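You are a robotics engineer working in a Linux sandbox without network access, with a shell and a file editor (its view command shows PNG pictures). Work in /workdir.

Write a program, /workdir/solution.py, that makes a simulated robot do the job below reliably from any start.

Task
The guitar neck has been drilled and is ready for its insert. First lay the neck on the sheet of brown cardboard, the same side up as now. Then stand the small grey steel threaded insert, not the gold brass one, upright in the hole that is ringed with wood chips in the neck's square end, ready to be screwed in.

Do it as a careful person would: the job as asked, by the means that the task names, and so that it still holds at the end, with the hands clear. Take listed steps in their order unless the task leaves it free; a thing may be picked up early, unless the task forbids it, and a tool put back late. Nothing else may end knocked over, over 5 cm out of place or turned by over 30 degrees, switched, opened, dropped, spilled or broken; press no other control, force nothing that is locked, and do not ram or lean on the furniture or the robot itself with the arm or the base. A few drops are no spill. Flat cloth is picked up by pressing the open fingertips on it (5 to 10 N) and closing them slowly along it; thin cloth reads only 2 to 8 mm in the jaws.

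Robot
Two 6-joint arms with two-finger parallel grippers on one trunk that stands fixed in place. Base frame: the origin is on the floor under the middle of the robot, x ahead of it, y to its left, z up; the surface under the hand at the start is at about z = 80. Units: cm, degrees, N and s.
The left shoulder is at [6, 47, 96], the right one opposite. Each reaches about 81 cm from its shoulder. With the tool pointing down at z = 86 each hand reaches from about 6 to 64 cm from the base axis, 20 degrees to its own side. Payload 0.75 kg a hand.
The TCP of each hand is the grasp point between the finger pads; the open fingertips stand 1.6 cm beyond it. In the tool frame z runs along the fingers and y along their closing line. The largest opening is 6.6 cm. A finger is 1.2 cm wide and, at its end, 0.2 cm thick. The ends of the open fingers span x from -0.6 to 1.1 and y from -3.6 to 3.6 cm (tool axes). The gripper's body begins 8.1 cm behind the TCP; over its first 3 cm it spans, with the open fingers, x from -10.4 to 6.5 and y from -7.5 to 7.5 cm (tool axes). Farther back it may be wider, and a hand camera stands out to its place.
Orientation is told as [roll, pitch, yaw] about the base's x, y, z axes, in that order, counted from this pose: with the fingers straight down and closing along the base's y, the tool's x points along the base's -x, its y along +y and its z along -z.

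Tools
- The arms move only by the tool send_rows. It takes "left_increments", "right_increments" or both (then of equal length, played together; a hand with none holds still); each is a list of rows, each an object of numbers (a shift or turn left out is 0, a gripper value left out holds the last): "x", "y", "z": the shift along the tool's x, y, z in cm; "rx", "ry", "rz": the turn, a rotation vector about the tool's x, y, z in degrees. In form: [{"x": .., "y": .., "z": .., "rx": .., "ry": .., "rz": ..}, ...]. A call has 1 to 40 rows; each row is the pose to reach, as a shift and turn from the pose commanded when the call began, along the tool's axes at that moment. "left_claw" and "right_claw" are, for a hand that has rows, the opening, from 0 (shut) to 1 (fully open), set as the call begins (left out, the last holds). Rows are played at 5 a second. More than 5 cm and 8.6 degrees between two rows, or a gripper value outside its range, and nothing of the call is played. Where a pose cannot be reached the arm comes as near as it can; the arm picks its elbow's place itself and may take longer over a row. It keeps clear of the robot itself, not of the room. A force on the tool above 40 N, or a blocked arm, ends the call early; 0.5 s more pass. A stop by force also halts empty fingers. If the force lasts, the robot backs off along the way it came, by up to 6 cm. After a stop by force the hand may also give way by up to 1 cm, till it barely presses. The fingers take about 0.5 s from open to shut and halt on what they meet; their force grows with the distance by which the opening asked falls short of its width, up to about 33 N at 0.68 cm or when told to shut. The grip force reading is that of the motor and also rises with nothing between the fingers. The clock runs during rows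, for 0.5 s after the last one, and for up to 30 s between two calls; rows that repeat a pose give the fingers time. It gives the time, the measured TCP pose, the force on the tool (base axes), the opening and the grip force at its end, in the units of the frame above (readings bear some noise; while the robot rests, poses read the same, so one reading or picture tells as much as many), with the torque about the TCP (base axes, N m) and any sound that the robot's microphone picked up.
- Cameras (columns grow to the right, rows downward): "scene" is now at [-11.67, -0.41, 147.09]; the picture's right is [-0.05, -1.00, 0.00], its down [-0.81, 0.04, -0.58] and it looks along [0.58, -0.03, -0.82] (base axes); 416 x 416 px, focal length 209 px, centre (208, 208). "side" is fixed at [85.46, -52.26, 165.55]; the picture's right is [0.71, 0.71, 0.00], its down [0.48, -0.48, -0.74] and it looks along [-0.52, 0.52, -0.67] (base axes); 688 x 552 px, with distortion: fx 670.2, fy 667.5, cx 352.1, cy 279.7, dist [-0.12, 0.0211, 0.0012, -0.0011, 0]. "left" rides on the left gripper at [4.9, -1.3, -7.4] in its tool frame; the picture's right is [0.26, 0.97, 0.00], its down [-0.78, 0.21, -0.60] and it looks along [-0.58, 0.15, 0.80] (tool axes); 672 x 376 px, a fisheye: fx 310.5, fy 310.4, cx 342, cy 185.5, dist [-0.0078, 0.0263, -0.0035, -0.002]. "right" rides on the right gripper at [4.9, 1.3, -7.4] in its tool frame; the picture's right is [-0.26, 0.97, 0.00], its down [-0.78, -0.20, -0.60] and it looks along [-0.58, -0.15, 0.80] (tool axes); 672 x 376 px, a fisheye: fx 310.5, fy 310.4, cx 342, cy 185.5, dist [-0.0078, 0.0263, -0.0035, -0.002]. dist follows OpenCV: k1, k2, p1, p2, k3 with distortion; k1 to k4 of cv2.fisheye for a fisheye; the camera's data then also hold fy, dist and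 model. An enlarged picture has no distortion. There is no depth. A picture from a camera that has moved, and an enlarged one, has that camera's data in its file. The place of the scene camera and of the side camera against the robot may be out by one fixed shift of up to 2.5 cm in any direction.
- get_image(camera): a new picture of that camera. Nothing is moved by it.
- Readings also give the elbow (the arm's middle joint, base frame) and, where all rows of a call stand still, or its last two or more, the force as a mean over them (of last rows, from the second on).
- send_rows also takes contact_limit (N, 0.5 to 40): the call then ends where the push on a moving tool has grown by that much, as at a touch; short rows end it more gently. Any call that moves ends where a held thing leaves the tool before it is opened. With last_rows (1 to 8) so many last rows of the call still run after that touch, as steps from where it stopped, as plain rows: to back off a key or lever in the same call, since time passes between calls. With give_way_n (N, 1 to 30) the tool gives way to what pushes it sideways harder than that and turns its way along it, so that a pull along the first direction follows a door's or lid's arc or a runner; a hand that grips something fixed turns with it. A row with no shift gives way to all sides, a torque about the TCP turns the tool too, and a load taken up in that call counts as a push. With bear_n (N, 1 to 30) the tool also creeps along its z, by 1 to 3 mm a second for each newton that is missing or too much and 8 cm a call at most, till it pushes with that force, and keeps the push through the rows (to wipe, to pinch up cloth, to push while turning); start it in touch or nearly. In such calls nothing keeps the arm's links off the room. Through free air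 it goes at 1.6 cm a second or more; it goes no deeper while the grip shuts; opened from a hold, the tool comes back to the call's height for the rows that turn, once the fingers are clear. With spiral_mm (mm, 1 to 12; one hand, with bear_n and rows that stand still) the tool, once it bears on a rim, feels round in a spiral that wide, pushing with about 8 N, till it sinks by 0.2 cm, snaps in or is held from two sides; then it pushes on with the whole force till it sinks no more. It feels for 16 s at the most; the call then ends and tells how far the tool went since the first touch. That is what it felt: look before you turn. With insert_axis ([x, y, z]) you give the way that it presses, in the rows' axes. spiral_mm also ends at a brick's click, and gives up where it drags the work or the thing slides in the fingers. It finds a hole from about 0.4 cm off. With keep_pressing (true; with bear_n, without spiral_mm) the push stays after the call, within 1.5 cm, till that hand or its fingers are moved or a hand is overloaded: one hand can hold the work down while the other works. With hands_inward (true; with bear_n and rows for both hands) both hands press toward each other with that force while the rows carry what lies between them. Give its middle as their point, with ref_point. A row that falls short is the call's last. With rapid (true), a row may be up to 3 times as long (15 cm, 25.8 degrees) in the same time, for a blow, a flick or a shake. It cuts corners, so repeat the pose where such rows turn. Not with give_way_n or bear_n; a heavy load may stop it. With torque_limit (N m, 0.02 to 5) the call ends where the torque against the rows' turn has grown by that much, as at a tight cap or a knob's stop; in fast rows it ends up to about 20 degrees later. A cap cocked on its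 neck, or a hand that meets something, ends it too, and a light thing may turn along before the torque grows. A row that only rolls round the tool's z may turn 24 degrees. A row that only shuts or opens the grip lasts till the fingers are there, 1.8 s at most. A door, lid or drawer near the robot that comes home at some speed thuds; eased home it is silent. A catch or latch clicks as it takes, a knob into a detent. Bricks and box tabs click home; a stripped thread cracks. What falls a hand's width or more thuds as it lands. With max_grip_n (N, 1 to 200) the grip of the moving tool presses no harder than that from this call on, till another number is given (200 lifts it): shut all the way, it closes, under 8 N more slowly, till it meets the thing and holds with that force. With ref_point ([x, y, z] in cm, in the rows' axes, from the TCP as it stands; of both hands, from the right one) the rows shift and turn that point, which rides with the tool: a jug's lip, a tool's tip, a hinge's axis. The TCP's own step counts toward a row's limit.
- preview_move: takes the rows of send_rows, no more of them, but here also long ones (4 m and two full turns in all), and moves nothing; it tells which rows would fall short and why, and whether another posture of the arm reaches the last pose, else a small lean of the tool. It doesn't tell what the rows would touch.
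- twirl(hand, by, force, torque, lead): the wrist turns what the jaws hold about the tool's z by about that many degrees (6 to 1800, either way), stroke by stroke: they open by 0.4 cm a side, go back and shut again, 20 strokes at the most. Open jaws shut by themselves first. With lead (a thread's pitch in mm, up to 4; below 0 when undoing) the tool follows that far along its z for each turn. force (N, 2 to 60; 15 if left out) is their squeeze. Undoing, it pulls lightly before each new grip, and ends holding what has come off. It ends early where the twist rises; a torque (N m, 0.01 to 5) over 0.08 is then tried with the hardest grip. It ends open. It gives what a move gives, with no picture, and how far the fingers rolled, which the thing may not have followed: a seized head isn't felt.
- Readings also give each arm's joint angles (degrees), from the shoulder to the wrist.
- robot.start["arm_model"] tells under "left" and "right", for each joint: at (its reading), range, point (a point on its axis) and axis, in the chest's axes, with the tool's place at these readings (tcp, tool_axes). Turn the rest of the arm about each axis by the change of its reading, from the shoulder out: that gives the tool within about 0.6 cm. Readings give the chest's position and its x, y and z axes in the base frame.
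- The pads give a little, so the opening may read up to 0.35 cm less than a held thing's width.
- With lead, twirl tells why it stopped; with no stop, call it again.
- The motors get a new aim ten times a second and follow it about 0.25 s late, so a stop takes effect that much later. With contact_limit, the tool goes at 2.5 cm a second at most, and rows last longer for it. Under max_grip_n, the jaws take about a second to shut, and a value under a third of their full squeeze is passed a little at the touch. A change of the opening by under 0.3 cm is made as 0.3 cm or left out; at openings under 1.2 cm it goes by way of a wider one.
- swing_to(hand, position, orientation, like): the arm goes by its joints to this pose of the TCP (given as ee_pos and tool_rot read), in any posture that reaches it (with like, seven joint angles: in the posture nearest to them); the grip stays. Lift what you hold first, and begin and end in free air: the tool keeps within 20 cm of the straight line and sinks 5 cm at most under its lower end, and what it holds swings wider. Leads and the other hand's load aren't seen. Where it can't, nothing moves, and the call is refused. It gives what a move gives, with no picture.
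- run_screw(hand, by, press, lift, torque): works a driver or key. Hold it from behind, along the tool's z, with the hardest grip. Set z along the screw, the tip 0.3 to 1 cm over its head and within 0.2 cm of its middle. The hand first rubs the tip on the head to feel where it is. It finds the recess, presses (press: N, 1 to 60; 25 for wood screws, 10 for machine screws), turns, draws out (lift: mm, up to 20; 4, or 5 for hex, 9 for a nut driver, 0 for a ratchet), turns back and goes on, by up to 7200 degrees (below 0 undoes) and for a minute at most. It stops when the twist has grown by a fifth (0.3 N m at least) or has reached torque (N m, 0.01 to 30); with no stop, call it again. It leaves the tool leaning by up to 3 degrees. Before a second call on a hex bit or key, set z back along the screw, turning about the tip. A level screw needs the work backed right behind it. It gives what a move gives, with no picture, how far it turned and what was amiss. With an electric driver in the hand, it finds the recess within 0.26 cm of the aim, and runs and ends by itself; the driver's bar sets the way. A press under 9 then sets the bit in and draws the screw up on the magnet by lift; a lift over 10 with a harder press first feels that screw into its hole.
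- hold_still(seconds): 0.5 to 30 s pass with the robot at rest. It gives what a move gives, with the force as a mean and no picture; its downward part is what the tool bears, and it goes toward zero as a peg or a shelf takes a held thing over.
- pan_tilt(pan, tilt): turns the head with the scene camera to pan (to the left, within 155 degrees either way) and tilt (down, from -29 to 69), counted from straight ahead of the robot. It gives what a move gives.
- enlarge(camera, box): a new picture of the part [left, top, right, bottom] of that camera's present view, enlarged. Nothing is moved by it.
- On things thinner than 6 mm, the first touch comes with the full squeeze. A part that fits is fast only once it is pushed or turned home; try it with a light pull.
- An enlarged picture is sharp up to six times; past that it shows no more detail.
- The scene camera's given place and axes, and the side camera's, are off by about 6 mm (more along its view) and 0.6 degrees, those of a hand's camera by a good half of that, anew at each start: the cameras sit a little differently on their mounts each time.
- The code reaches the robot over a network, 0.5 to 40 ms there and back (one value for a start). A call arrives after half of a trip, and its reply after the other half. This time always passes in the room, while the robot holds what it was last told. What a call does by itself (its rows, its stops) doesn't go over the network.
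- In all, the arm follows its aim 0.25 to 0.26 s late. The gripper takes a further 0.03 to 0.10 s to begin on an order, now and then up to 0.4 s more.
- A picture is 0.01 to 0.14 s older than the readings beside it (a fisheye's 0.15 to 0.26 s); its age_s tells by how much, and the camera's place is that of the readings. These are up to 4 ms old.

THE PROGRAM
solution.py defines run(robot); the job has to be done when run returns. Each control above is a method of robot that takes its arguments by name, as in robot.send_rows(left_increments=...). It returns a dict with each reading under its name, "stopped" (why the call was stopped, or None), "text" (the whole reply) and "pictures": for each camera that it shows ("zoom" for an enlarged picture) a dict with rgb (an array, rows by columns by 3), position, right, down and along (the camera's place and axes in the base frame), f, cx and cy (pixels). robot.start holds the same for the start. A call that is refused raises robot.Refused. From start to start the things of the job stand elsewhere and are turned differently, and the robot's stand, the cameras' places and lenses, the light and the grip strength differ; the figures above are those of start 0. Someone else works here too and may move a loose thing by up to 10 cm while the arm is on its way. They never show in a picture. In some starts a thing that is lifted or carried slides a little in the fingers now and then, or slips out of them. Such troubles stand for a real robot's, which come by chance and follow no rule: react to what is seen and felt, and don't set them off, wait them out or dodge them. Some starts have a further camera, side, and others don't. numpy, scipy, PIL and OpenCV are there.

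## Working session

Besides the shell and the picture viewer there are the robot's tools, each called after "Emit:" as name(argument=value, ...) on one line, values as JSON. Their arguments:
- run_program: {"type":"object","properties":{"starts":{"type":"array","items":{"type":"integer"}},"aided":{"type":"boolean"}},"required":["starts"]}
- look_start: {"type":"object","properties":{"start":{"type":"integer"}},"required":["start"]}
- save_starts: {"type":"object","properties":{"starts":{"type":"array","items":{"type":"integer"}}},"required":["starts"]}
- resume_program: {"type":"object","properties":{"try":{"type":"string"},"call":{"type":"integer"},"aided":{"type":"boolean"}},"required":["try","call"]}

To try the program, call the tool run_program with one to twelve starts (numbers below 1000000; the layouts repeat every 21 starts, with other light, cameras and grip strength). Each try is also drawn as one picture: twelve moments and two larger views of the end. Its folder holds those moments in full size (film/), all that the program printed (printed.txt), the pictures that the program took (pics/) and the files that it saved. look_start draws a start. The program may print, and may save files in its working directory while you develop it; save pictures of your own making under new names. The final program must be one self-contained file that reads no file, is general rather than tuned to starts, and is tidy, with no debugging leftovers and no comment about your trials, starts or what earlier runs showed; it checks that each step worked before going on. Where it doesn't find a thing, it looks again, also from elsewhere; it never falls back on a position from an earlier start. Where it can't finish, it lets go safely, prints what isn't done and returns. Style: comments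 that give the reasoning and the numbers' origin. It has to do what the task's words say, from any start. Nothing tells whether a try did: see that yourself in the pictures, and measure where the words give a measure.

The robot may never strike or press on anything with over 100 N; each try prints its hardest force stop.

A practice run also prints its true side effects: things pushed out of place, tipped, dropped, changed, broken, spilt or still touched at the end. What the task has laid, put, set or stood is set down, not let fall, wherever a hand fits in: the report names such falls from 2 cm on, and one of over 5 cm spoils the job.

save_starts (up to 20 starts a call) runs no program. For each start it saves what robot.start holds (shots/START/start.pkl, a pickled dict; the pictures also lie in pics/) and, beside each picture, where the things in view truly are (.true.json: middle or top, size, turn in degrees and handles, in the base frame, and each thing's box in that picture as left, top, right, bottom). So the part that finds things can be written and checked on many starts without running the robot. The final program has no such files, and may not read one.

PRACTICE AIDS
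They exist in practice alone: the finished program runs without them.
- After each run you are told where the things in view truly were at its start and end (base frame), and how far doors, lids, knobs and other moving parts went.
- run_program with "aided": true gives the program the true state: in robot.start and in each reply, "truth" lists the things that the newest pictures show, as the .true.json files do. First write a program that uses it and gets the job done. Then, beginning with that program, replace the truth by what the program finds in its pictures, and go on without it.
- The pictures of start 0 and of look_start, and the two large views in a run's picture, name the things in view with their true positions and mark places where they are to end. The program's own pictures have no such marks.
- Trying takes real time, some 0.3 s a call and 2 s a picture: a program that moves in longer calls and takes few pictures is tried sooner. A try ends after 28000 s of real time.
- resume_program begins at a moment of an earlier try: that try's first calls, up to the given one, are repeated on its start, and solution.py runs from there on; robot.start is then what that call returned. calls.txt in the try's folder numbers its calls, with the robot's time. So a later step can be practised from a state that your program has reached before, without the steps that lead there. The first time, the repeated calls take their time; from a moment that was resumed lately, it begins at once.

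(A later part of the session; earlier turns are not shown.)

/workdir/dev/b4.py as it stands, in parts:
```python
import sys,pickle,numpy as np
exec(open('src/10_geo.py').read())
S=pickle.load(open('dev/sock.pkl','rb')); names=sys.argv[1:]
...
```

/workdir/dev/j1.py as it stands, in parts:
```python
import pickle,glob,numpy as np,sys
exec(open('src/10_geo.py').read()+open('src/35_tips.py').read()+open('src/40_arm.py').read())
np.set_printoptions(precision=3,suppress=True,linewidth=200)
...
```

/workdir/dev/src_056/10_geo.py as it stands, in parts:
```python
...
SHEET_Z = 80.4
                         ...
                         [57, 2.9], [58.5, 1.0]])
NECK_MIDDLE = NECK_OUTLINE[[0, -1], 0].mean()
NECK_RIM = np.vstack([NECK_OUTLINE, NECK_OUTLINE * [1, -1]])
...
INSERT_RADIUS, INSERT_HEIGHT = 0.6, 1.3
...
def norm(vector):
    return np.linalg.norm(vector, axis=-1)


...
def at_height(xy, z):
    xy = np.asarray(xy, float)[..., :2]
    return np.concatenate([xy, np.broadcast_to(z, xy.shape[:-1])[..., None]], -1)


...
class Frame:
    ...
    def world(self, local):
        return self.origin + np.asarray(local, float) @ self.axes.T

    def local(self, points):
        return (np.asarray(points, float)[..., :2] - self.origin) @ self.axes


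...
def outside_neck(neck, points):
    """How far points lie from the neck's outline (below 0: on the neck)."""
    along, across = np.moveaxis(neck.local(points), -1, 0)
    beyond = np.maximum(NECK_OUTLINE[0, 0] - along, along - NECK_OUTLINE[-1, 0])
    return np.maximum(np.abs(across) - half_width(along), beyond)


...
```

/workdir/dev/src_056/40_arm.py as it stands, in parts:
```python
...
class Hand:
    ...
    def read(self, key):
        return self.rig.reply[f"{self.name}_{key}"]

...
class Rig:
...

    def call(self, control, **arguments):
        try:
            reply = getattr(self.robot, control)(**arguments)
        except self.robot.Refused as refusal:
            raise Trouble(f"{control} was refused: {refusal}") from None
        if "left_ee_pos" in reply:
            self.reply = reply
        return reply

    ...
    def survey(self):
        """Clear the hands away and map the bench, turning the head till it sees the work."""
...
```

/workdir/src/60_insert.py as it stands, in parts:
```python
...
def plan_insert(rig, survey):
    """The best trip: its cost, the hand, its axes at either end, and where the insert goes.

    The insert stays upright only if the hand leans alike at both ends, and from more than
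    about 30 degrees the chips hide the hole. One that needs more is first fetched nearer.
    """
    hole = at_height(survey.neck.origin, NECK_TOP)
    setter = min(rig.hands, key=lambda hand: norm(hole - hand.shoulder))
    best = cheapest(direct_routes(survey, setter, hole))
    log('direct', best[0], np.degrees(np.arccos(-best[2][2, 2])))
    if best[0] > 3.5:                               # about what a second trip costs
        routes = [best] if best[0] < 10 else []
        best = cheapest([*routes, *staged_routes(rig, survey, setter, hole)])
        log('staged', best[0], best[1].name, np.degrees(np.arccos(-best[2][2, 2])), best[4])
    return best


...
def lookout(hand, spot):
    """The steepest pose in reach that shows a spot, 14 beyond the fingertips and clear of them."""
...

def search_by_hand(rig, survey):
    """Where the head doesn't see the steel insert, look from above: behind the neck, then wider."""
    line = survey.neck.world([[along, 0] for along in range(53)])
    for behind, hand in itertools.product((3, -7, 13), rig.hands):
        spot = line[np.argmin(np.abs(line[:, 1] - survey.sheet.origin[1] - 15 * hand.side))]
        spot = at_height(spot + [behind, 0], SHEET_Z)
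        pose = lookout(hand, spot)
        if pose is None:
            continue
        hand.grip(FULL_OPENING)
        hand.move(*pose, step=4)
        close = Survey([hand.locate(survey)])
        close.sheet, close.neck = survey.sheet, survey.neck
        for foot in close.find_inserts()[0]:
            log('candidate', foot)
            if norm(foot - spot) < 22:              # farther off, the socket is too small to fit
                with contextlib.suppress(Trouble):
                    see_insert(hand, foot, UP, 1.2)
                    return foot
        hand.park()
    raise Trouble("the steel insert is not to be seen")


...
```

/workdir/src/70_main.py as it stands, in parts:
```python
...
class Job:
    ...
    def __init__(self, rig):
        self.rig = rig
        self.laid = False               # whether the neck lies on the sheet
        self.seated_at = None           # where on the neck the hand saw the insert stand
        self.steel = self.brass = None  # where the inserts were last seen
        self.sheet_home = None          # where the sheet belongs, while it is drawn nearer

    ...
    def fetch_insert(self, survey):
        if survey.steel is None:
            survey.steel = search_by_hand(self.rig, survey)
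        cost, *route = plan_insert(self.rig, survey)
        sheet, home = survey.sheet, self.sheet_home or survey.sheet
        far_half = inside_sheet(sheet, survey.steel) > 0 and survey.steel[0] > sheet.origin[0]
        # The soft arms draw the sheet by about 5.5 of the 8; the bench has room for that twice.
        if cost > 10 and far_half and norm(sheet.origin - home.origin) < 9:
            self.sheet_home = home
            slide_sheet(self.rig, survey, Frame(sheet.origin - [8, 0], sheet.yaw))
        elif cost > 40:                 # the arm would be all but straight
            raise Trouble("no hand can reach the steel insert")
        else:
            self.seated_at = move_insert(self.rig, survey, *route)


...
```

```bash
cd /workdir; L=runs/058_start274/log.txt; grep -nE "^survey|STOP|TROUBLE|direct|staged|RESULT|^plan|socket|candidate" $L | cut -c1-200 | head -70; cat dev/crops.py; cat dev/hv.py
```

```text
1:survey neck [36.01 14.87] -90.44458092840974 sheet [61.14 10.49] 90.5 steel [52.37  1.17 80.4 ] [52.44 11.12 80.4 ] 1.0094112002361937
10:plan 10.747634120577679 [47.91 35.82] -89.50000000000001 [np.int64(10), np.int64(28)]
43:survey neck [48.26 35.57] -89.91543030456681 sheet [61.14 10.49] 90.5 steel [49.85  1.16 83.1 ] [49.88 10.69 83.1 ] 1.005540793734745
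44:direct 1.2660788493938897 29.999999999999993
48:socket [0.42 1.01 0.15] [  3.7  -16.73] 0.33 0
49:socket [0.55 0.95 0.  ] [  2.97 -16.39] 0.33 5
50:socket [ 0.59  1.01 -0.22] [-0.3   5.43] 0.32 -5
51:socket [ 0.9   0.92 -0.26] [  6.04 -12.79] 0.36 15
52:socket [ 0.6   1.01 -0.18] [-14.2    2.88] 0.38 -15
53:socket [0.48 1.16 0.29] [ 15.44 -11.29] 0.29 30
54:socket [ 0.67  1.06 -1.01] [-17.73   1.89] 0.17 -30
55:TROUBLE in hand 3.0
57:TROUBLE the steel insert is not where it was expected
59:survey neck [47.97 35.39] -89.74914530367158 sheet [60.94 10.29] 90.5 steel [49.64  1.05 83.1 ] [49.7  10.58 83.1 ] 1.003557749096608
60:direct 1.2159584309907154 29.999999999999993
64:socket [ 2.24  0.32 -1.75] [ 1.61 -7.4 ] 0.5 0
65:socket [0.67 1.04 0.09] [  3.96 -15.99] 0.33 5
66:socket [ 0.8   1.06 -0.24] [-0.63  5.27] 0.32 -5
67:socket [ 1.82  0.51 -1.26] [ -0.05 -11.2 ] 0.44 15
68:socket [ 0.81  1.06 -0.18] [-13.11   0.64] 0.43 -15
69:socket [ 1.23  0.91 -0.45] [10.02 -6.5 ] 0.37 30
70:socket [ 0.66  1.07 -0.03] [-14.45  21.  ] 0.21 -30
71:TROUBLE in hand 3.0
73:TROUBLE the steel insert is not where it was expected
75:survey neck [48.63 35.71] -90.0784440424464 sheet [61.53 10.69] 90.5 steel [50.1   1.25 83.1 ] [50.2  10.76 83.1 ] 1.009399153800965
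76:direct 1.3528283610965852 29.999999999999993
80:socket [ 1.43  0.4  -1.44] [ -5.4  -10.65] 0.4 0
81:socket [ 0.4   0.93 -0.12] [  4.8  -15.38] 0.33 5
82:socket [ 0.38  0.94 -0.1 ] [  4.64 -15.48] 0.33 -5
83:socket [ 0.73  0.9  -0.38] [  5.1  -13.73] 0.38 15
84:socket [ 0.51  0.96 -0.38] [-13.49   4.11] 0.37 -15
85:socket [ 0.82  0.85 -0.49] [  5.98 -12.63] 0.39 30
86:socket [ 0.5   0.96 -0.37] [-13.51   3.69] 0.37 -30
87:TROUBLE in hand 3.0
89:TROUBLE the steel insert is not where it was expected
91:survey neck [48.25 35.57] -89.89977693222474 sheet [61.14 10.49] 90.5 steel [49.86  1.16 83.1 ] [49.88 10.72 83.1 ] 1.0058255293301095
92:direct 1.2664443312256062 29.999999999999993
96:socket [ 1.4   0.63 -1.03] [9.14 4.87] 0.41 0
97:socket [ 1.5   0.58 -1.14] [9.12 3.44] 0.41 5
98:socket [0.06 1.35 0.69] [  8.66 -14.97] 0.32 -5
99:socket [ 0.6   0.99 -0.8 ] [ 7.96 -9.59] 0.24 15
100:socket [ 0.62  0.97 -0.27] [-12.53   1.29] 0.43 -15
101:socket [ 0.84  0.79 -0.34] [ 14.68 -15.83] 0.27 30
102:socket [ 1.23  0.65 -0.56] [-22.63  31.65] 0.19 -30
103:TROUBLE in hand 3.0
105:TROUBLE the steel insert is not where it was expected
107:survey neck [47.99 35.39] -89.76276170212658 sheet [60.94 10.29] 90.5 steel [49.67  1.07 83.1 ] [49.7  10.57 83.1 ] 1.003951764552763
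108:direct 1.2236627513331229 29.999999999999993
112:socket [0.59 1.07 0.2 ] [  5.15 -16.23] 0.33 0
113:socket [0.71 1.01 0.06] [  4.36 -15.93] 0.33 5
114:socket [ 0.81  1.04 -0.24] [-0.99  6.23] 0.32 -5
115:socket [ 1.04  0.99 -0.19] [  4.64 -14.24] 0.35 15
116:socket [0.49 1.19 0.2 ] [-13.16  -3.72] 0.32 -15
117:socket [ 0.93  0.89 -0.11] [ 15.57 -13.13] 0.29 30
118:socket [ 0.76  0.99 -0.09] [-22.69  19.1 ] 0.24 -30
119:TROUBLE in hand 3.0
121:TROUBLE the steel insert is not where it was expected
123:survey neck [48.62 35.71] -90.0615815852852 sheet [61.53 10.69] 90.5 steel [50.08  1.26 83.1 ] [50.17 10.79 83.1 ] 1.0092673762099889
124:direct 1.333427767724905 29.999999999999993
128:socket [0.23 0.91 0.08] [  3.94 -16.64] 0.33 0
129:socket [ 0.41  0.8  -0.15] [  2.21 -15.2 ] 0.3 5
130:socket [ 0.38  0.91 -0.28] [-1.83 -0.24] 0.26 -5
131:socket [ 0.83  0.62 -0.63] [  2.17 -13.69] 0.38 15
132:socket [ 0.58  0.76 -0.52] [-25.69  -8.06] 0.32 -15
133:socket [ 0.39  0.82 -0.03] [ 16.52 -17.01] 0.25 30
134:socket [ 0.35  0.89 -0.19] [-15.98  20.64] 0.21 -30
135:TROUBLE in hand 3.0
137:TROUBLE the steel insert is not where it was expected
139:survey neck [48.28 35.57] -89.92099683703981 sheet [61.14 10.49] 90.5 steel [49.82  1.16 83.1 ] [49.96 10.65 83.1 ] 1.0068741152539453
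140:direct 1.246620317931301 29.999999999999993
"""crops of socket pictures: python3 dev/crops.py run:k run:k ... (k = picture number as in dev/pics.py)"""
import sys,pickle,numpy as np,cv2
exec(''.join(open(f'src/{n}').read() for n in ('10_geo.py','20_map.py','30_reg.py','35_tips.py')))
def V(d):
    v=View.__new__(View); v.__dict__.update(d); return v
tiles=[]; S=380
for a in sys.argv[1:]:
    r,k=a.split(':'); D=pickle.load(open(f'runs/{r}/dump.pkl','rb')); items=[]
    for d in D:
        if not(items and items[-1][1]['rgb'] is d[1]['rgb']): items.append(d)
    d=items[int(k)]; v=V(d[1]); c=v.project(d[2]-0.3*d[4]); h=1.0*v.pixels_per_cm(d[2])
    M=np.array([[S/2/h,0,S/2-c[0]*S/2/h],[0,S/2/h,S/2-c[1]*S/2/h]])
    im=cv2.warpAffine(v.rgb,M,(S,S),flags=cv2.INTER_CUBIC)
    im=(255*(im/255.)**0.6).astype(np.uint8)
    cv2.putText(im,a[4:]+f' {v.pixels_per_cm(d[2]):.0f}',(5,20),0,.6,(255,255,255),2); tiles.append(im)
while len(tiles)%4: tiles.append(0*tiles[0])
cv2.imwrite('v/m.png',np.vstack([np.hstack(tiles[i:i+4]) for i in range(0,len(tiles),4)])[...,::-1])
import sys,pickle,numpy as np,cv2
src=open('solution.py').read().split('import pickle')[0]
src+="\ndef log(*a): pass\n"
exec(src)
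def surveys(run):
    L=pickle.load(open(run+'/log.pkl','rb')); out=[];cur=None
    for e in L:
        if e['tag']=='scene': cur=[]; out.append(cur)
        elif e['tag']=='scene_zoom': cur.append(e['pic'])
    return out
def mapped(run):
    drop=None
    for pics in surveys(run):
        s=Survey([View(p).moved(0,-(drop or 0)*UP,np.eye(3)) for p in pics])
        try:
            scale=s.find_neck(BENCH_Z)
            if drop is None:
                drop=(s.eye[2]-BENCH_Z-NECK_HEIGHT)*(1-1/scale); s.lower_camera(drop)
            s.find_sheet(); s.find_neck(surface_z(s.sheet,s.neck.world([NECK_MIDDLE,0])))
        except Trouble as t:
            print(t); continue
        yield s
if __name__=='__main__':
    np.set_printoptions(precision=1,suppress=True)
    ims=[]
    for s in mapped(sys.argv[1]):
        print(s.find_inserts())
        xy=grid((45,-28),(72,48),0.06)
        ims.append(s.colours(at_height(xy,83.1))[0][::-1,::-1])
    cv2.imwrite('v/m.png',np.vstack(ims[1:4])[...,::-1])
```

View /workdir/runs/058_start274/film.png

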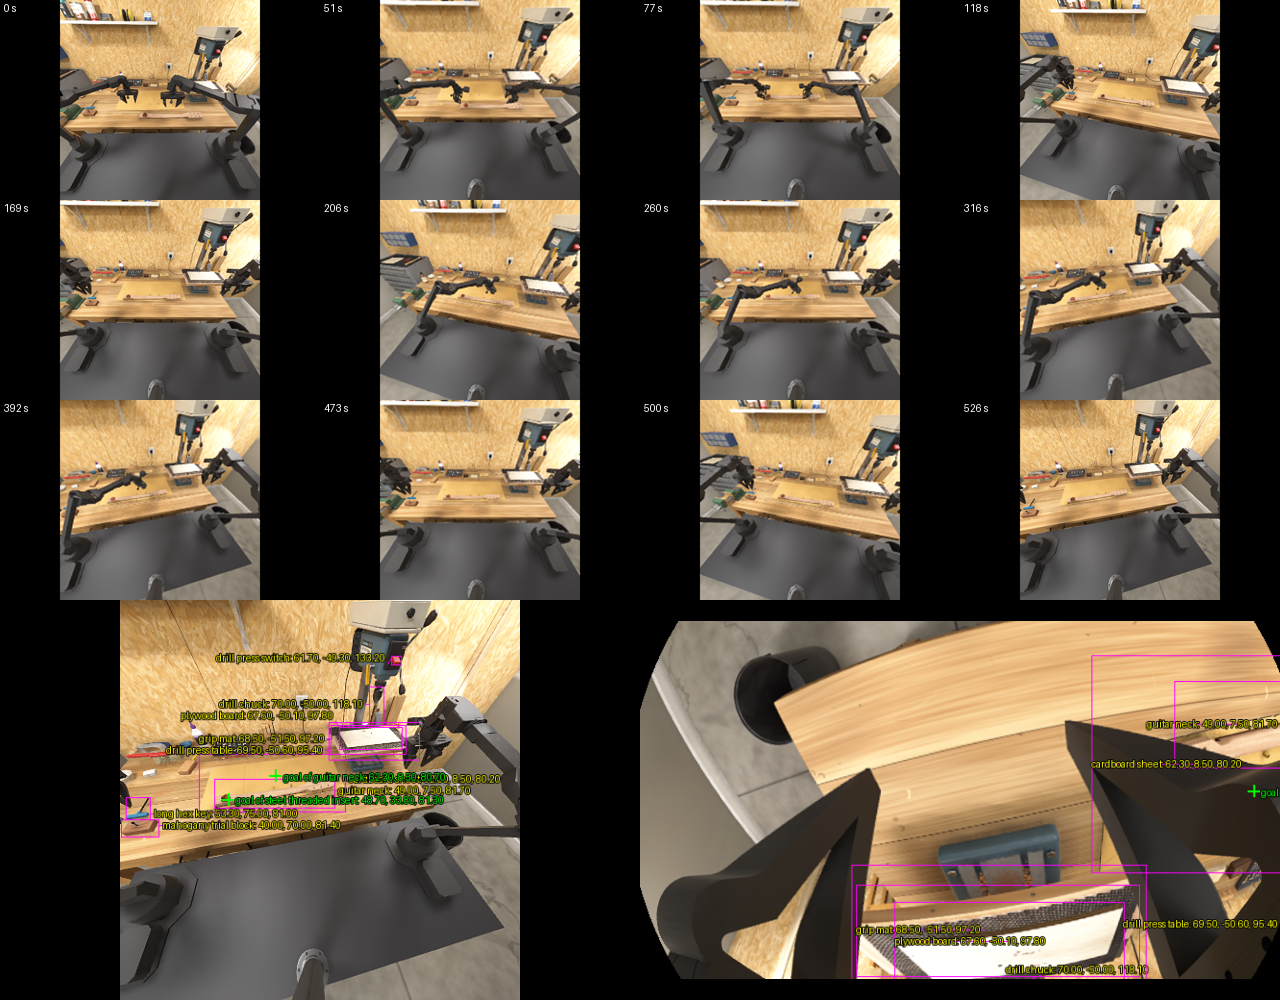

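```bash
cd /workdir; cat src/20_map.py
```

```text
# ---------------------------------------------------------------- the head camera's map

MAP_LOW, MAP_HIGH = (10, -76), (92, 82)     # the part of the bench that the arms can work on
MAP_STEP = 0.1                              # about the detail that an enlarged picture holds


class NeckMarks:
    """What marks the neck out on the map: a pale bar from the hole to six dark tuner holes."""

    def __init__(self, survey, top):
        self.xy = grid(MAP_LOW, MAP_HIGH, MAP_STEP)
        rgb, seen = survey.colours(at_height(self.xy, top))
        rgb[~seen] = np.median(rgb[seen], 0)
        light = brightness(rgb)
        self.red, self.yellow = ratio(rgb, 0, 1), blur(ratio(rgb, 1, 2), 4)
        self.dots = blur(light, 7) - blur(light, 2.5)           # tuned to holes 1 cm wide
        self.chips = blur(self.red, 12) - blur(self.red, 40)    # tuned to a patch 5 cm wide
        self.tuners = self.dots * (self.chips < 0.04)
        # The size may be 6 % out: the camera's height by 3 cm, the spot among the chips by 2.
        self.yaws, scales = np.arange(0, 360, 0.2), np.arange(0.94, 1.06, 0.004)
        turned = np.array([Frame((0, 0), yaw).world(TUNERS) for yaw in self.yaws])
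        self.patterns = turned[:, None] * scales[:, None, None]

    def value(self, image, points):
        index = np.round((points - self.xy[0, 0]) / MAP_STEP).astype(int)
        index = np.clip(index, 0, np.array(image.shape[:2]) - 1)
        return image[index[..., 0], index[..., 1]]

    def ringed_holes(self):
        """In each patch of chips, the spot that is dark but not red like shaded chips."""
        hollow, nearby = self.dots - blur(self.red, 3), grid((-1.2, -1.2), (1.21, 1.21), MAP_STEP)
        return [self.xy[patch] + nearby[peak(self.value(hollow, self.xy[patch] + nearby))]
                for patch in peaks(self.chips, 51, 0.04)[:12]]

    def bare_holes(self):
        """Any dark spot in wood, in case the chips have fallen off."""
        in_wood = self.dots * (blur(self.red, 15) > 0.05)
        return [self.xy[spot] for spot in peaks(in_wood, 15, 0.2)[:100]]

    def pale_wood(self, neck):
        """The shaft is 0.1 to 0.3 less yellow than the bench or card beside it, but not grey."""
        lines = neck.world(grid((6, -6), (40, 6.1), (2, 6)))
        shaft, beside = lines[:, 1], lines[:, ::2]
        paler = self.value(self.yellow, beside).max(1) - self.value(self.yellow, shaft)
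        return min(np.median(paler), np.median(self.value(self.red, shaft))) > 0.05

    def fit(self, hole):
        """The best tuner holes to go with a hole. The fourth best of six counts: two may hide."""
        ratings = np.sort(self.value(self.tuners, hole + self.patterns), -1)[..., 2]
        best = peak(ratings)
        rating = ratings[best] * self.pale_wood(Frame(hole, self.yaws[best[0]]))
        return rating, hole, hole + self.patterns[best]

    def dark_middle(self, point):
        """The centre of darkness of the hole near a point."""
        for reach in (0.7, 0.6, 0.6):
            near = point + grid((-1, -1), (1.01, 1.01), MAP_STEP)
            darkness = np.maximum(self.value(self.dots, near) - 0.1, 1e-6)
            weight = darkness * (norm(near - point) < reach)
            point = (self.value(self.xy, near) * weight[..., None]).sum((0, 1)) / weight.sum()
        return point

    def holes(self):
        """The hole and the tuner holes that show: on the map, and in the neck's own frame."""
        for candidates in (self.ringed_holes, self.bare_holes):
            fits = [self.fit(hole) for hole in candidates()]
            rating, hole, six = max(fits, key=lambda fit: fit[0], default=(0, None, None))
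            if rating > 0.55:               # tuner holes rate about 0.9, wood grain 0.3
                shown = self.value(self.dots, six) > 0.6 * rating
                found = np.array([self.dark_middle(point) for point in [hole, *six[shown]]])
                return found, np.vstack([[0, 0], TUNERS[shown]])
        raise Trouble("the neck is not to be seen")


class Survey:
    """Pictures of the bench from one place, and what is found in them."""

    def __init__(self, views):
        self.views, self.eye = views, views[0].pos.copy()
        self.sheet = self.neck = self.steel = self.brass = None

    def colours(self, points):
        """The pictures' colours at points, blended where they overlap, and which are seen."""
        total, weights = 0, 0
        for view in self.views:
            colours, inset = view.sample(points)
            weight = np.clip(inset / 20, 0, 1).astype(np.float32)
            total, weights = total + colours * weight[..., None], weights + weight
        return total / np.maximum(weights, 1e-6)[..., None], weights > 0

    def lower_camera(self, by):
        self.eye[2] -= by
        for view in self.views:
            view.pos = self.eye.copy()

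    def relevel(self, xy, z, new_z):
        eye = self.eye
        return eye[:2] + (xy - eye[:2]) * (eye[2] - new_z) / (eye[2] - z)

    def neck_on_sheet(self):
        return inside_sheet(self.sheet, self.neck.world(NECK_RIM)).min() > 0

    def find_sheet(self):
        """The rectangle of the sheet's size that is more like card inside than outside.

        Card is about 0.15 yellower than the bench, and its flutes run across the bench's grain.
        """
        rgb, seen = self.colours(at_height(grid(MAP_LOW, MAP_HIGH, MAP_STEP), SHEET_Z))
        slope_x, slope_y = (blur(np.abs(g), 3) for g in np.gradient(blur(brightness(rgb), 1.2)))
        card = blur(ratio(rgb, 1, 2), 2) + 0.1 * (slope_y - slope_x) / (slope_y + slope_x + 1e-5)
        brown = seen & (blur(ratio(rgb, 0, 2), 2) > 0.3)
        layers, step = np.dstack([card, brown])[::2, ::2].astype(np.float32), 2 * MAP_STEP
        size = layers.shape[1::-1]
        half_x, half_y = np.round(SHEET_SIZE[::-1] / 2 / step).astype(int)
        best = 0.45                         # 1 would be a full step along all four sides
        for yaw in np.arange(-25, 25.1, 0.5):       # it lies lengthwise on the narrow bench
            warp = cv2.getRotationMatrix2D((size[0] / 2, size[1] / 2), yaw, 1)
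            image, valid = cv2.split(cv2.warpAffine(layers, warp, size))
            score = 0
            for axis, half, box in ((0, half_x, (2 * half_y, 5)), (1, half_y, (5, 2 * half_x))):
                rise = np.roll(image, -4, axis) - np.roll(image, 4, axis)
                rise *= np.minimum(np.roll(valid, -4, axis), np.roll(valid, 4, axis)) > 0.99
                edge = cv2.blur(np.clip(rise / 0.15, -1, 1), box, borderType=cv2.BORDER_CONSTANT)
                score = score + (np.roll(edge, half, axis) - np.roll(edge, -half, axis)) / 4
            row, col = peak(score)
            if score[row, col] > best:
                pixel = cv2.invertAffineTransform(warp) @ [col, row, 1]
                best, self.sheet = score[row, col], Frame(MAP_LOW + step * pixel[::-1], 90 - yaw)
        if self.sheet is None:
            raise Trouble("the cardboard sheet is not to be seen")

    def find_neck(self, ground):
        """Place the neck that lies at this height. Returns its apparent over its true length."""
        found, own = NeckMarks(self, ground + NECK_HEIGHT).holes()
        gain = np.polyfit(own @ [1, 1j], found @ [1, 1j], 1)[0]     # scale and turn in one
        # Chips or the insert may hide the hole, so the neck is placed by its tuner holes, and
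        # turned about them till the edge of its dark fingerboard fits.
        necks = [Frame(found[1:].mean(0) - Frame((0, 0), yaw).world(own[1:].mean(0)), yaw)
                 for yaw in np.angle(gain, deg=True) + np.arange(-3, 3, 0.04)]
        along = np.arange(-4.5, 20, 0.2)
        near_side = np.sign(necks[0].local(self.eye)[1]) * half_width(along)
        edges = np.array([neck.world(np.c_[along, near_side]) for neck in necks])
        dark, pale = (brightness(self.colours(at_height(edges, ground + FINGERBOARD + z))[0])
                      for z in (-0.15, 0.15))
        self.neck = necks[np.argmax((pale - dark).mean(1))]
        return abs(gain)

    def find_inserts(self):
        """Where the steel insert's foot may be and where the brass one's, the likeliest first.

        Colours count against the card's, which takes out the light's cast.
        """
        xy = grid(MAP_LOW, MAP_HIGH, MAP_STEP)
        rgb, seen = self.colours(at_height(xy, SHEET_Z + INSERT_HEIGHT / 2))
        card = seen & (inside_sheet(self.sheet, xy) > 1) & bare_ground(rgb)
        if not card.any():
            return [], []
        layers = (blur(brightness(rgb), 1.5), blur(ratio(rgb, 0, 1), 1.5),
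                  blur(ratio(rgb, 1, 2), 1.5))
        light, red, yellow = (layer - np.median(layer[card]) for layer in layers)
        # Black fingers and tools are grey too, at their edges most of all.
        black = cv2.morphologyEx((light < -1.5).astype(np.uint8), cv2.MORPH_OPEN, disc(10))
        usable = seen & (light > -1.5) & (cv2.dilate(black, disc(8)) == 0)
        # Steel is 0.15 less red and 0.45 less yellow than card; the pale neck is only the latter.
        steel = np.minimum(-red / 0.15, -yellow / 0.45)
        # Brass is 0.3 more yellow than card; so are chips, but they are far redder as well.
        brass = np.minimum(yellow / 0.3, (0.2 - red) / 0.15)
        return [self.feet_in(usable & (metal > 0.55), light) for metal in (steel, brass)]

    def feet_in(self, mask, light):
        """The blobs of an insert's size: seen at a slant, a whole one covers about 2 cm2."""
        _, labels, boxes, middles = cv2.connectedComponentsWithStats(mask.astype(np.uint8))
        # An insert is darker than card. Over-exposed wood turns grey as well, but is lighter.
        dull = np.bincount(labels.ravel(), (light * mask).ravel()) < 0
        spots = []
        for box, middle in zip(boxes[dull], middles[dull]):
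            area, length = box[4] * MAP_STEP ** 2, box[2:4].max() * MAP_STEP
            foot = self.foot_of(MAP_LOW + MAP_STEP * middle[::-1])
            # On the sheet the neck may hide most of it. Off the sheet lies other metal, so a
            # blob there must be whole, and no farther out than someone may have moved it.
            astray = over(0, inside_sheet(self.sheet, foot))
            sized = (1.1 if astray else 0.3) < area < 3.5 and length < 3
            tuner_hole = norm(self.neck.local(foot) - TUNERS).min() < 1.2
            if sized and astray < 12 and not tuner_hole:
                spots.append((min(area, 1.5) - 0.3 * astray, *foot))
        return [np.array(spot[1:]) for spot in sorted(spots, reverse=True)]

    def foot_of(self, middle):
        """Where an insert stands whose middle was seen as if it stood on the sheet."""
        level = SHEET_Z + INSERT_HEIGHT / 2
        raised = self.relevel(middle, level, level + NECK_HEIGHT)
        if outside_neck(self.neck, raised) < -INSERT_RADIUS:
            return at_height(raised, NECK_TOP)
        ground = surface_z(self.sheet, middle)
        return at_height(self.relevel(middle, level, ground + INSERT_HEIGHT / 2), ground)
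```

```bash
cd /workdir; cat src/50_neck.py; python3 dev/hv.py runs/058_start274 | head -5
```

```text
# ---------------------------------------------------------------- step 1: the neck

# The hands hold the square heel behind the hole, and the shaft just short of the nut.
HEEL_GRIP, HEAD_GRIP = -3.0, 38.5
LEANS = np.arange(10, 39, 2)            # leaning more, the camera's mount would touch the head
# The lift clears the inserts by 1.5 and no more, so that the neck has little to fall.
LIFT = SHEET_Z - BENCH_Z + INSERT_HEIGHT + 1.5
# The parts of the way ahead and sideways: mostly sideways first, as tools stand beside the sheet.
STAGES = ((0, 0), (0.05, 0.2), (0.12, 0.55), (0.25, 0.87), (0.6, 1), (1, 1))


def neck_holds(rig, neck):
    """For each hand, the heel's first: where along the neck it grips, and which way it leans."""
    heel, head = rig.hands if neck.axes[1, 0] < 0 else rig.hands[::-1]
    return {heel: (HEEL_GRIP, 0), head: (HEAD_GRIP, 180)}


def hold_pose(neck, hold, lean, z):
    along, facing = hold
    return at_height(neck.world([along, 0]), z), leaning(neck.yaw + facing, lean)


def place_costs(survey, turned, holes):
    """How poor places for the neck are: near the sheet's edge or an insert. Over 90 won't do.

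    The places are those of the hole, for a neck that lies like the one at the origin.
    """
    margin = inside_sheet(survey.sheet, holes[:, None] + turned.world(NECK_RIM)).min(-1)
    off_centre = norm(holes + turned.world([NECK_MIDDLE, 0]) - survey.sheet.origin)
    costs = np.where(margin < 0.5, np.inf, 2 * over(2, margin) + 0.05 * off_centre)
    for insert, room in ((survey.steel, 3.2), (survey.brass, 2.6)):     # fingers go round the steel
        if insert is not None:
            gap = outside_neck(turned, insert[:2] - holes)
            costs += 3 * over(room, gap) + 100 * (gap < 1.8)
    if survey.steel is not None and survey.steel[0] > survey.sheet.origin[0]:
        # On the sheet's far half it takes a flat hand, whose camera comes low 12 short of it.
        costs += 0.3 * over(15, outside_neck(turned, survey.steel[:2] - holes))
    return costs


def reach_costs(survey, turned, holes, hand, hold, lean):
    """How awkward it is for a hand to take the neck to such places at this lean."""
    tip, axes = hold_pose(turned, hold, lean, SHEET_Z + 3)
    tips = tip + at_height(holes, 0.0)
    at_first = hand.span(*hold_pose(survey.neck, hold, lean, BENCH_Z + 7))
    span = np.maximum(hand.span(tips, axes), at_first)
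    costs = 0.3 * over(span, EASY_SPAN) ** 2 + 20 * over(span, MAX_SPAN) + 0.03 * lean
    if hand.side < 0:                   # the drill press's table overhangs the sheet's right end
        costs += 0.7 * over(np.abs(survey.sheet.local(hand.wrist(tips, axes))[:, 0]), 25)
    if hold[0] == HEEL_GRIP:            # this hand will also have to reach the hole, leaning little
        costs += over(norm(holes - hand.shoulder[:2]), 62)
    return costs


def plan_carry(survey, holds):
    """The best place for the neck on the sheet, and the lean of each hand for the carry."""
    sheet, neck = survey.sheet, survey.neck
    square = neck.yaw + (sheet.yaw - neck.yaw + 90) % 180 - 90
    middles = sheet.world(grid((-7, -14), (7.1, 14.1), 0.5).reshape(-1, 2))
    plans = []
    for skew in range(-12, 13, 2):
        turned = Frame((0, 0), square + skew)
        holes = middles - turned.world([NECK_MIDDLE, 0])
        costs, leans = place_costs(survey, turned, holes) + 0.03 * abs(skew), {}
        for hand, hold in holds.items():
            by_lean = [reach_costs(survey, turned, holes, hand, hold, lean) for lean in LEANS]
            costs, leans[hand] = costs + np.min(by_lean, 0), LEANS[np.argmin(by_lean, 0)]
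        i = np.argmin(costs)
        plans.append((costs[i], Frame(holes[i], turned.yaw), {h: leans[h][i] for h in holds}))
    cost, place, leans = cheapest(plans)
    log('plan', cost, place.origin, place.yaw, list(leans.values()))
    if cost > 90:
        raise Trouble("there is no free place on the sheet that both hands reach")
    return place, leans


def check_chips(hand, survey):
    """Someone may have moved the neck since the map was made: are the chips still there?"""
    step = 0.15
    points = at_height(survey.neck.origin + grid((-6, -6), (6, 6), step), BENCH_Z + NECK_HEIGHT)

    def heap(rgb):
        red = ratio(rgb, 0, 1)
        redder = blur(np.clip(red - np.median(red), 0, 0.4), 1.5 / step)
        return redder.max(), points[peak(redder)]

    mapped, was_at = heap(survey.colours(points)[0])
    seen, is_at = heap(hand.on_map(View(hand.look())).sample(points)[0])
    log('chips', was_at, mapped, is_at, seen)
    # A whole heap rates over 0.2. Without one, only the fingers can tell that the neck is there.
    if mapped > 0.12 and (seen < 0.06 or norm(is_at - was_at) > 1.2):
        raise Trouble("the neck is no longer where it was seen")


class Carry:
    """The neck's trip, with a hand near each end: its length would twist it out of one."""

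    def __init__(self, rig, survey):
        self.rig, self.survey, self.holds = rig, survey, neck_holds(rig, survey.neck)
        self.place, self.leans = plan_carry(survey, self.holds)
        # The 1 cm wide tips grip low, where the sides are steep: their lower corner is 0.5 up.
        self.low = {hand: 0.5 + 0.5 * np.sin(np.radians(lean)) for hand, lean in self.leans.items()}

    def poses(self, neck, height):
        return {hand: hold_pose(neck, hold, self.leans[hand], BENCH_Z + self.low[hand] + height)
                for hand, hold in self.holds.items()}

    def holding(self):
        """The hands whose opening is the neck's width; the pads give by up to 0.35."""
        return [hand for hand, (along, _) in self.holds.items()
                if abs(hand.read("opening") - 2 * half_width(along)) < 0.6]

    def check_hold(self):
        if len(self.holding()) < 2:
            raise Trouble("a hand has no proper hold of the neck")

    def approach(self):
        """Bring the open fingers down round the neck."""
        rig, neck, hands = self.rig, self.survey.neck, list(self.holds)
        rig.grip(dict.fromkeys(hands, FULL_OPENING))
        rig.move(self.poses(neck, 9.4), step=4)
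        for hand in hands:
            hand.locate(self.survey)
        rig.move(self.poses(neck, 3.8), step=1.2)
        check_chips(hands[0], self.survey)
        for hand, pose in self.poses(neck, 0).items():
            hand.move(*pose, step=0.5)
            # Close to its own body, the robot stops the fingers short; 1 of the side is enough.
            height = hand.tip()[2] - BENCH_Z
            if height > NECK_HEIGHT - 1:
                raise Trouble("the fingers did not get down beside the neck")
            self.low[hand] = max(self.low[hand], height - 0.2)
            # Going down, the joints' friction reads as 5 to 10 N. More is a fingertip on the bench.
            if hand.read("wrist_force")[2] > 12:
                hand.offset[2] -= 0.3
                hand.move(*pose)

    def cross(self):
        """Lift, carry and lower. What the load makes an arm sag is added to the next stage."""
        neck, place, sag = self.survey.neck, self.place, dict.fromkeys(self.holds, 0.2)
        for ahead, aside in STAGES:
            self.check_hold()
            goals = self.poses(Frame(neck.origin + (ahead, aside) * (place.origin - neck.origin),
                                     neck.yaw + ahead * (place.yaw - neck.yaw)), LIFT)
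            raised = {hand: (tip + sag[hand] * UP, axes) for hand, (tip, axes) in goals.items()}
            self.rig.move(raised, step=1.2 if ahead else 0.5)
            for hand, (tip, _) in goals.items():
                sag[hand] += 0.6 * (tip - hand.tip())[2]
        self.check_hold()
        # The hands' height is good to 0.3, so that much lower the neck is sure to lie.
        self.rig.move(self.poses(place, SHEET_Z - BENCH_Z - 0.3), step=0.3)

    def land(self):
        """A hand that has lost the neck is now above it: only one that still holds it goes down."""
        goals = {}
        for hand in self.holding():
            ground = surface_z(self.survey.sheet, hand.tip())
            goals[hand] = at_height(hand.tip(), ground + self.low[hand]), hand.axes
        if goals:
            self.rig.move(goals, step=0.3)


def lay_neck(rig, survey):
    carry = Carry(rig, survey)
    carry.approach()
    try:
        rig.grip(dict.fromkeys(carry.holds, 0))
        carry.cross()
    except Trouble:
        insist(carry.land)
        raise
    finally:
        rig.release(dict.fromkeys(carry.holds, FULL_OPENING))
        clear = {hand: (at_height(hand.tip(), BENCH_Z + 5), hand.axes) for hand in carry.holds}
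        rig.move(clear, step=0.7)
[[array([52.4,  1.2, 80.4])], [array([52.4, 11.1, 80.4])]]
[[array([49.9,  1.2, 83.1])], [array([49.9, 10.7, 83.1])]]
[[array([49.6,  1.1, 83.1])], [array([49.7, 10.6, 83.1])]]
[[array([50.1,  1.3, 83.1])], [array([50.2, 10.8, 83.1])]]
[[array([49.9,  1.2, 83.1])], [array([49.9, 10.7, 83.1])]][ WARN:0@139.450] global loadsave.cpp:1063 imwrite_ Unsupported depth image for selected encoder is fallbacked to CV_8U.
```

View /workdir/v/m.png

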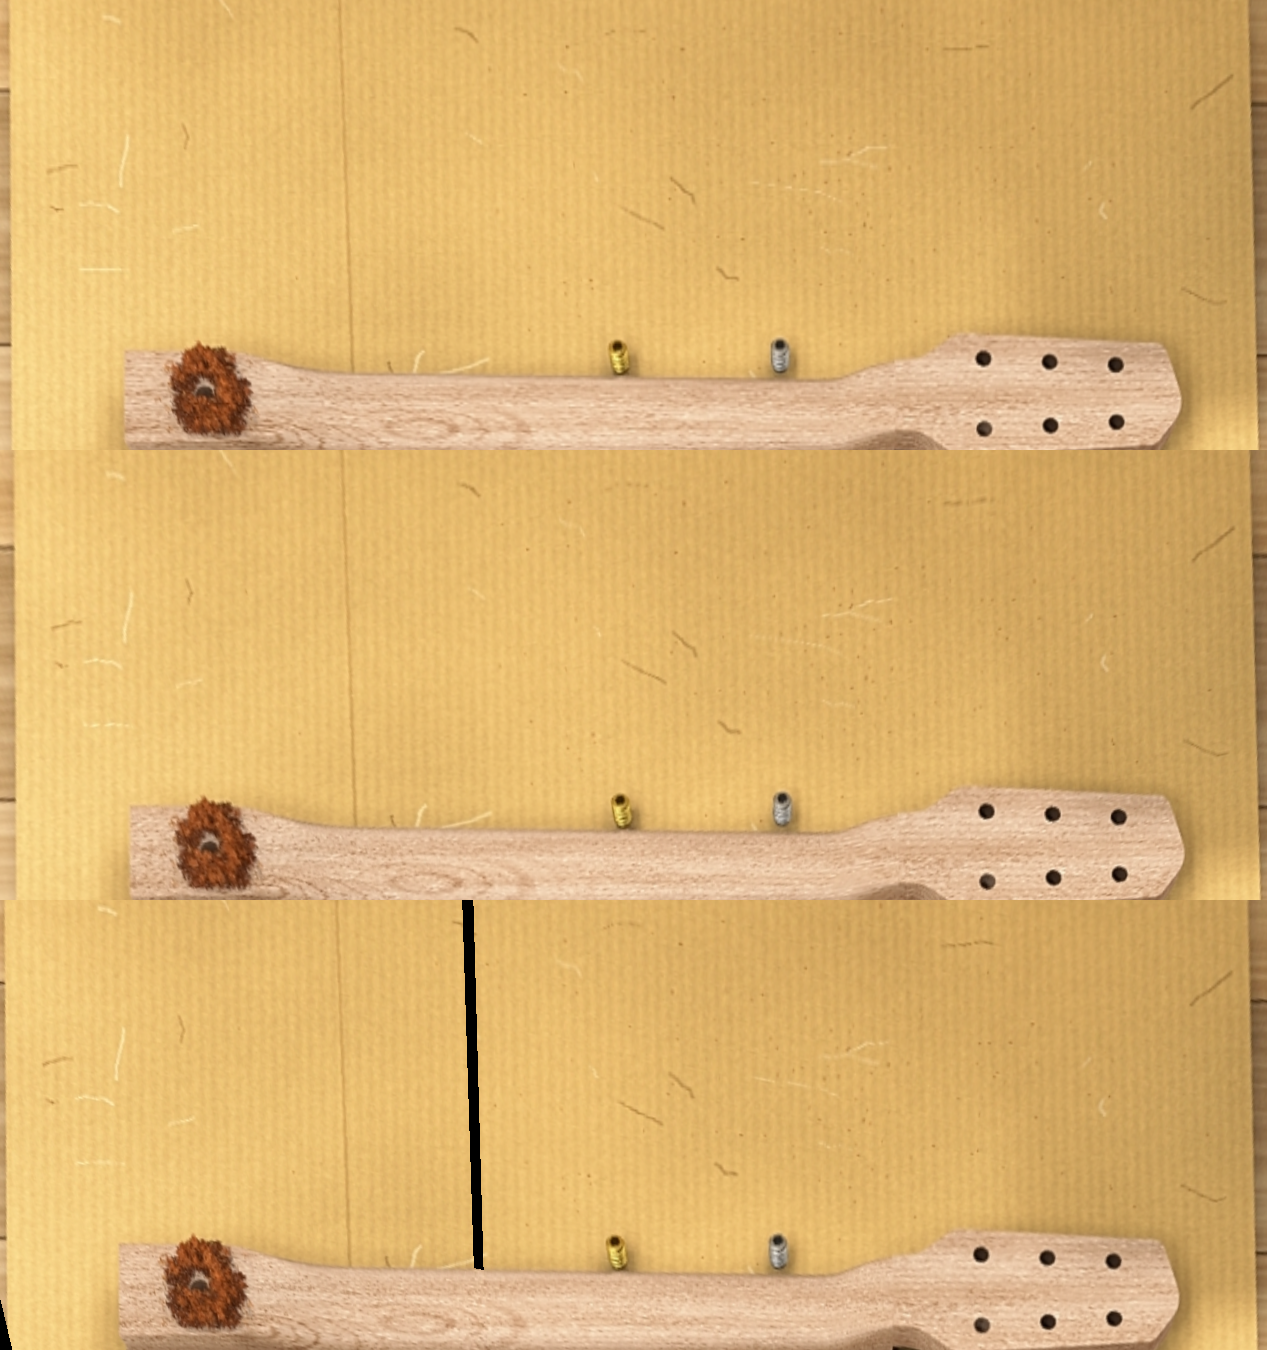

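```bash
cd /workdir; python3 - <<'E'
p='src/60_insert.py'
s=open(p).read()
old=s[s.index('def search_by_hand'):s.index('        pose = lookout(hand, spot)')]
new='''def search_by_hand(rig, survey):
    """Look for the steel insert from above: where the head shows it, behind the neck, then wider."""
    line = survey.neck.world([[along, 0] for along in range(53)])
    looks = [] if survey.steel is None else [(rig.nearest_hand(survey.steel), survey.steel)]
    for behind, hand in itertools.product((3, -7, 13), rig.hands):
        spot = line[np.argmin(np.abs(line[:, 1] - survey.sheet.origin[1] - 15 * hand.side))]
        looks.append((hand, at_height(spot + [behind, 0], SHEET_Z)))
    for hand, spot in looks:
'''
s=s.replace(old,new)
s=s.replace("    setter = min(rig.hands, key=lambda hand: norm(hole - hand.shoulder))\n","    setter = rig.nearest_hand(hole)\n")
s=s.replace('''"""Look for the steel insert from above: where the head shows it, behind the neck, then wider."""''','''"""Seek the steel insert from above: where the head shows it, behind the neck, then wider."""''')
open(p,'w').write(s)
p='src/40_arm.py'
s=open(p).read()
s=s.replace('''    def call(self, control, **arguments):''','''    def nearest_hand(self, point):
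        return min(self.hands, key=lambda hand: norm(point - hand.shoulder))

    def call(self, control, **arguments):''')
open(p,'w').write(s)
p='src/70_main.py'
s=open(p).read()
s=s.replace('''        self.sheet_home = None          # where''','''        self.tried_at = None            # where the head last sent a hand for the steel one
        self.sheet_home = None          # where''')
s=s.replace('''        if survey.steel is None:
            survey.steel = search_by_hand(self.rig, survey)
''','''        # If the head shows it just where a hand has been for it in vain, the head may be wrong.
        tried_at, self.tried_at = self.tried_at, survey.steel
        if survey.steel is None or tried_at is not None and norm(survey.steel - tried_at) < 1:
            self.tried_at = None
            survey.steel = search_by_hand(self.rig, survey)
''')
open(p,'w').write(s)
E
cat dev/m4.py; sed -n 50,75p runs/058_start274/calls.txt | cut -c1-120; ./mk.sh dev/m4.py
```

```text
real_run = run
class Resumed:
    def __init__(self, robot):
        self._r = robot
        start = dict(robot.start); log('keys', list(start))
        start.update(robot.hold_still(seconds=1))
        start['pictures'] = {c: robot.get_image(camera=c)['pictures'][c] for c in ('left', 'right')}
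        if 'arm_model' not in start: start['arm_model'] = ARM_MODEL
        self.start = start
    def __getattr__(self, k): return getattr(self._r, k)
def run(robot):
    try: real_run(Resumed(robot))
    except Exception:
        import traceback; log('Error', traceback.format_exc()[-700:].replace('\n', ' | '))
    finally: save()
ARM_MODEL = {'left': {'at': [50.58, 9.59, 0.0, 84.02, 0.02, 87.0, 50.43], 'range': [[-175.0, 175.0], [-104.0, 70.0], [0.0, 0.0], [2.0, 178.0], [-175.0, 175.0], [-105.0, 126.0], [-175.0, 175.0]], 'point': [[6.0, 47.0, -4.8], [6.0, 47.0, 0.0], [6.0, 47.0, 0.0], [12.9, 38.6, 28.59], [25.58, 23.18, 27.33], [31.92, 15.48, 26.7], [31.84, 15.56, 16.22]], 'axis': [[0.0, 0.0, -1.0], [0.7725, 0.635, 0.0], [0.0, 0.0, 0.0], [0.7725, 0.635, 0.0], [-0.6338, 0.7709, 0.063], [0.7725, 0.6351, -0.0004], [0.0071, -0.008, 0.9999]], 'slides': [False, False, False, False, False, False, False], 'tcp': [31.78, 15.64, 6.73], 'tool_axes': [[-1.0, 0.0017, 0.0063], [0.0018, 1.0, 0.008], [-0.0063, 0.008, -0.9999]]}, 'right': {'at': [52.31, 19.34, 0.0, 79.34, 0.16, 81.91, 52.18], 'range': [[-175.0, 175.0], [-104.0, 70.0], [0.0, 0.0], [2.0, 178.0], [-175.0, 175.0], [-105.0, 126.0], [-175.0, 175.0]], 'point': [[6.0, -47.0, -4.81], [6.0, -47.0, 0.0], [6.0, -47.0, 0.0], [15.51, -34.69, 26.33], [27.6, -19.04, 23.31], [33.64, -11.22, 21.8], [33.55, -11.29, 11.33]], 'axis': [[0.0, 0.0, 1.0], [-0.7914, 0.6113, 0.0], [0.0, 0.0, 0.0], [-0.7914, 0.6113, 0.0], [0.6043, 0.7823, -0.151], [-0.7911, 0.6117, 0.0027], [-0.0085, -0.0066, -0.9999]], 'slides': [False, False, False, False, False, False, False], 'tcp': [33.48, -11.35, 1.83], 'tool_axes': [[-1.0, -0.001, 0.0077], [-0.0011, 1.0, -0.0066], [-0.0077, -0.0066, -0.9999]]}}
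50 91.6 s get_image
51 91.6 s enlarge
52 91.7 s enlarge
53 91.7 s enlarge
54 91.7 s enlarge
55 91.7 s enlarge
56 91.7 s enlarge
57 91.8 s enlarge
58 91.8 s enlarge
59 100.5 s send_rows
60 104.1 s send_rows
61 105.8 s send_rows
62 105.8 s enlarge
63 112.4 s send_rows
64 113.7 s send_rows
65 115.7 s swing_to
66 116.8 s pan_tilt
67 117.9 s hold_still
68 117.9 s get_image
69 117.9 s enlarge
70 117.9 s enlarge
71 118.0 s enlarge
72 118.0 s enlarge
73 118.0 s enlarge
74 118.0 s enlarge
75 118.0 s enlarge
```

Emit:
resume_program(try="058_start274", call=58)

```text
start 274: the program ran to its end; ended at 276 s after 136 calls; force stops 0; side effects: none; picture: runs/059_start274/film.png
truly, at the start (base frame, cm): guitar neck middle [36.5, -13.4, 81.3], turned -90.0 degrees; cardboard sheet middle [62.2, 8.5, 80.2], turned 91.0 degrees; steel threaded insert middle [53.4, -0.7, 81.0], turned 91.0 degrees; neck heel hole top [36.5, 13.0, 80.9], turned -90.0 degrees; brass threaded insert middle [53.2, 9.3, 81.0], turned 91.0 degrees; right bench drawer middle [47.2, -8.0, 67.8], slid to 0.0 (shut 0.0, open 34.0)
truly, at the end (base frame, cm): guitar neck middle [49.0, 7.5, 81.7], turned -89.0 degrees; cardboard sheet middle [62.3, 8.5, 80.2], turned 91.0 degrees; steel threaded insert middle [48.8, 33.8, 83.7], turned 120.0 degrees; neck heel hole top [48.8, 33.8, 81.3], turned -89.0 degrees; black neck bolt middle [40.0, 70.0, 83.6], turned -90.0 degrees; mahogany trial block middle [40.0, 70.0, 81.4], turned -90.0 degrees; drill press switch middle [61.7, -49.3, 133.2], turned to -25.0 degrees (shut -25.0, open 25.0); plywood board middle [67.6, -50.1, 97.8], turned -90.0 degrees; grip mat middle [68.5, -51.5, 97.2], its own corners [[55.2,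 -31.0, 97.2], [55.2, -71.1, 97.2], [76.0, -72.3, 97.2], [85.0, -31.0, 97.2]], 100% lying open; drill chuck middle [70.0, -50.0, 118.1], turned to 0.0 degrees (shut 0.0, open 360.0); long hex key middle [53.3, 75.0, 81.0], turned -90.0 degrees; drill press table middle [69.5, -50.6, 95.4], slid to 0.0 (shut 0.0, open 4.0)
truly, parts that move: right bench drawer slides from 0 (shut) to 340 (open) mm: 0 at the start, 0 to 0 on the way, 0 at the end; drill press switch turns from -25 (shut) to 25 (open) degrees: -25 at the start, -25 to -25 on the way, -25 at the end; drill chuck turns from 0 (shut) to 360 (open) degrees: 0 at the start, 0 to 0 on the way, 0 at the end; drill press table slides from 0 (shut) to 40 (open) mm: 0 at the start, 0 to 0 on the way, 0 at the end; left bench drawer slides from 0 (shut) to 340 (open) mm: 0 at the start, 0 to 0 on the way, 0 at the end
Looking again: the steel insert is not where it was expected.
```

```bash
cd /workdir; grep -E "^survey|STOP|TROUBLE|direct|staged|RESULT|candidate" runs/059_start274/log.txt | cut -c1-160; python3 - <<'E'
p='src/20_map.py'
s=open(p).read()
s=s.replace('''        if outside_neck(self.neck, raised) < -INSERT_RADIUS:
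            return''','''        # Only the heel is flat enough to stand on; over the round shaft one sees what is behind.
        if outside_neck(self.neck, raised) < -INSERT_RADIUS and self.neck.local(raised)[0] < HEEL_END:
            return''')
s=s.replace('''        # Only the heel is flat enough to stand on; over the round shaft one sees what is behind.
        if outside_neck(self.neck, raised) < -INSERT_RADIUS and self.neck.local(raised)[0] < HEEL_END:
''','''        # Only the heel is flat enough to stand on; over the round shaft one sees what is behind.
        by_heel = self.neck.local(raised)[0] < HEEL_END
        if by_heel and outside_neck(self.neck, raised) < -INSERT_RADIUS:
''')
open(p,'w').write(s)
p='src/10_geo.py'
s=open(p).read()
s=s.replace('''NECK_MIDDLE = ''','''HEEL_END = 3.0                          # where the flat top of its square end begins to narrow
NECK_MIDDLE = ''',1)
open(p,'w').write(s)
E
./mk.sh; python3 dev/hv.py runs/058_start274 2>/dev/null | head -3
```

```text
survey neck [47.98 35.64] -89.93867492663814 sheet [60.74 10.49] 90.5 steel [49.54  1.16 83.1 ] [49.58 10.64 83.1 ] 1.0145296227141947
direct 0.9496388048460065 29.999999999999993
TROUBLE in hand 3.0
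TROUBLE the steel insert is not where it was expected
survey neck [47.71 35.47] -89.78513770431465 sheet [60.54 10.08] 90.5 steel [49.38  1.06 83.1 ] [49.39 10.54 83.1 ] 0.9986108664122783
candidate [51.87  0.97 80.4 ]
candidate [51.76  0.97 80.4 ]
direct 25.85271573578025 29.999999999999993
staged 27.683531868397772 left 31.99999999999999 [57.04 17.58 80.4 ]
survey neck [47.71 35.47] -89.77060275502373 sheet [60.54 10.08] 90.5 steel [57.23 17.36 80.4 ] [49.4  10.53 83.1 ] 0.9986736802433442
direct 0.13347801098083495 20.000000000000032
RESULT [ 0.12 -0.09 -0.11] 0.21101183262963533
survey neck [47.78 35.46] -89.88517895791584 sheet [60.54 10.08] 90.5 steel [47.72 35.16 83.1 ] [49.41 10.52 83.1 ] 0.982058285994078
[[array([52.4,  1.2, 80.4])], [array([52.4, 11.1, 80.4])]]
[[array([52.4,  1.2, 80.4])], [array([52.5, 11.1, 80.4])]]
[[array([52.2,  1. , 80.4])], [array([52.3, 10.9, 80.4])]]
```

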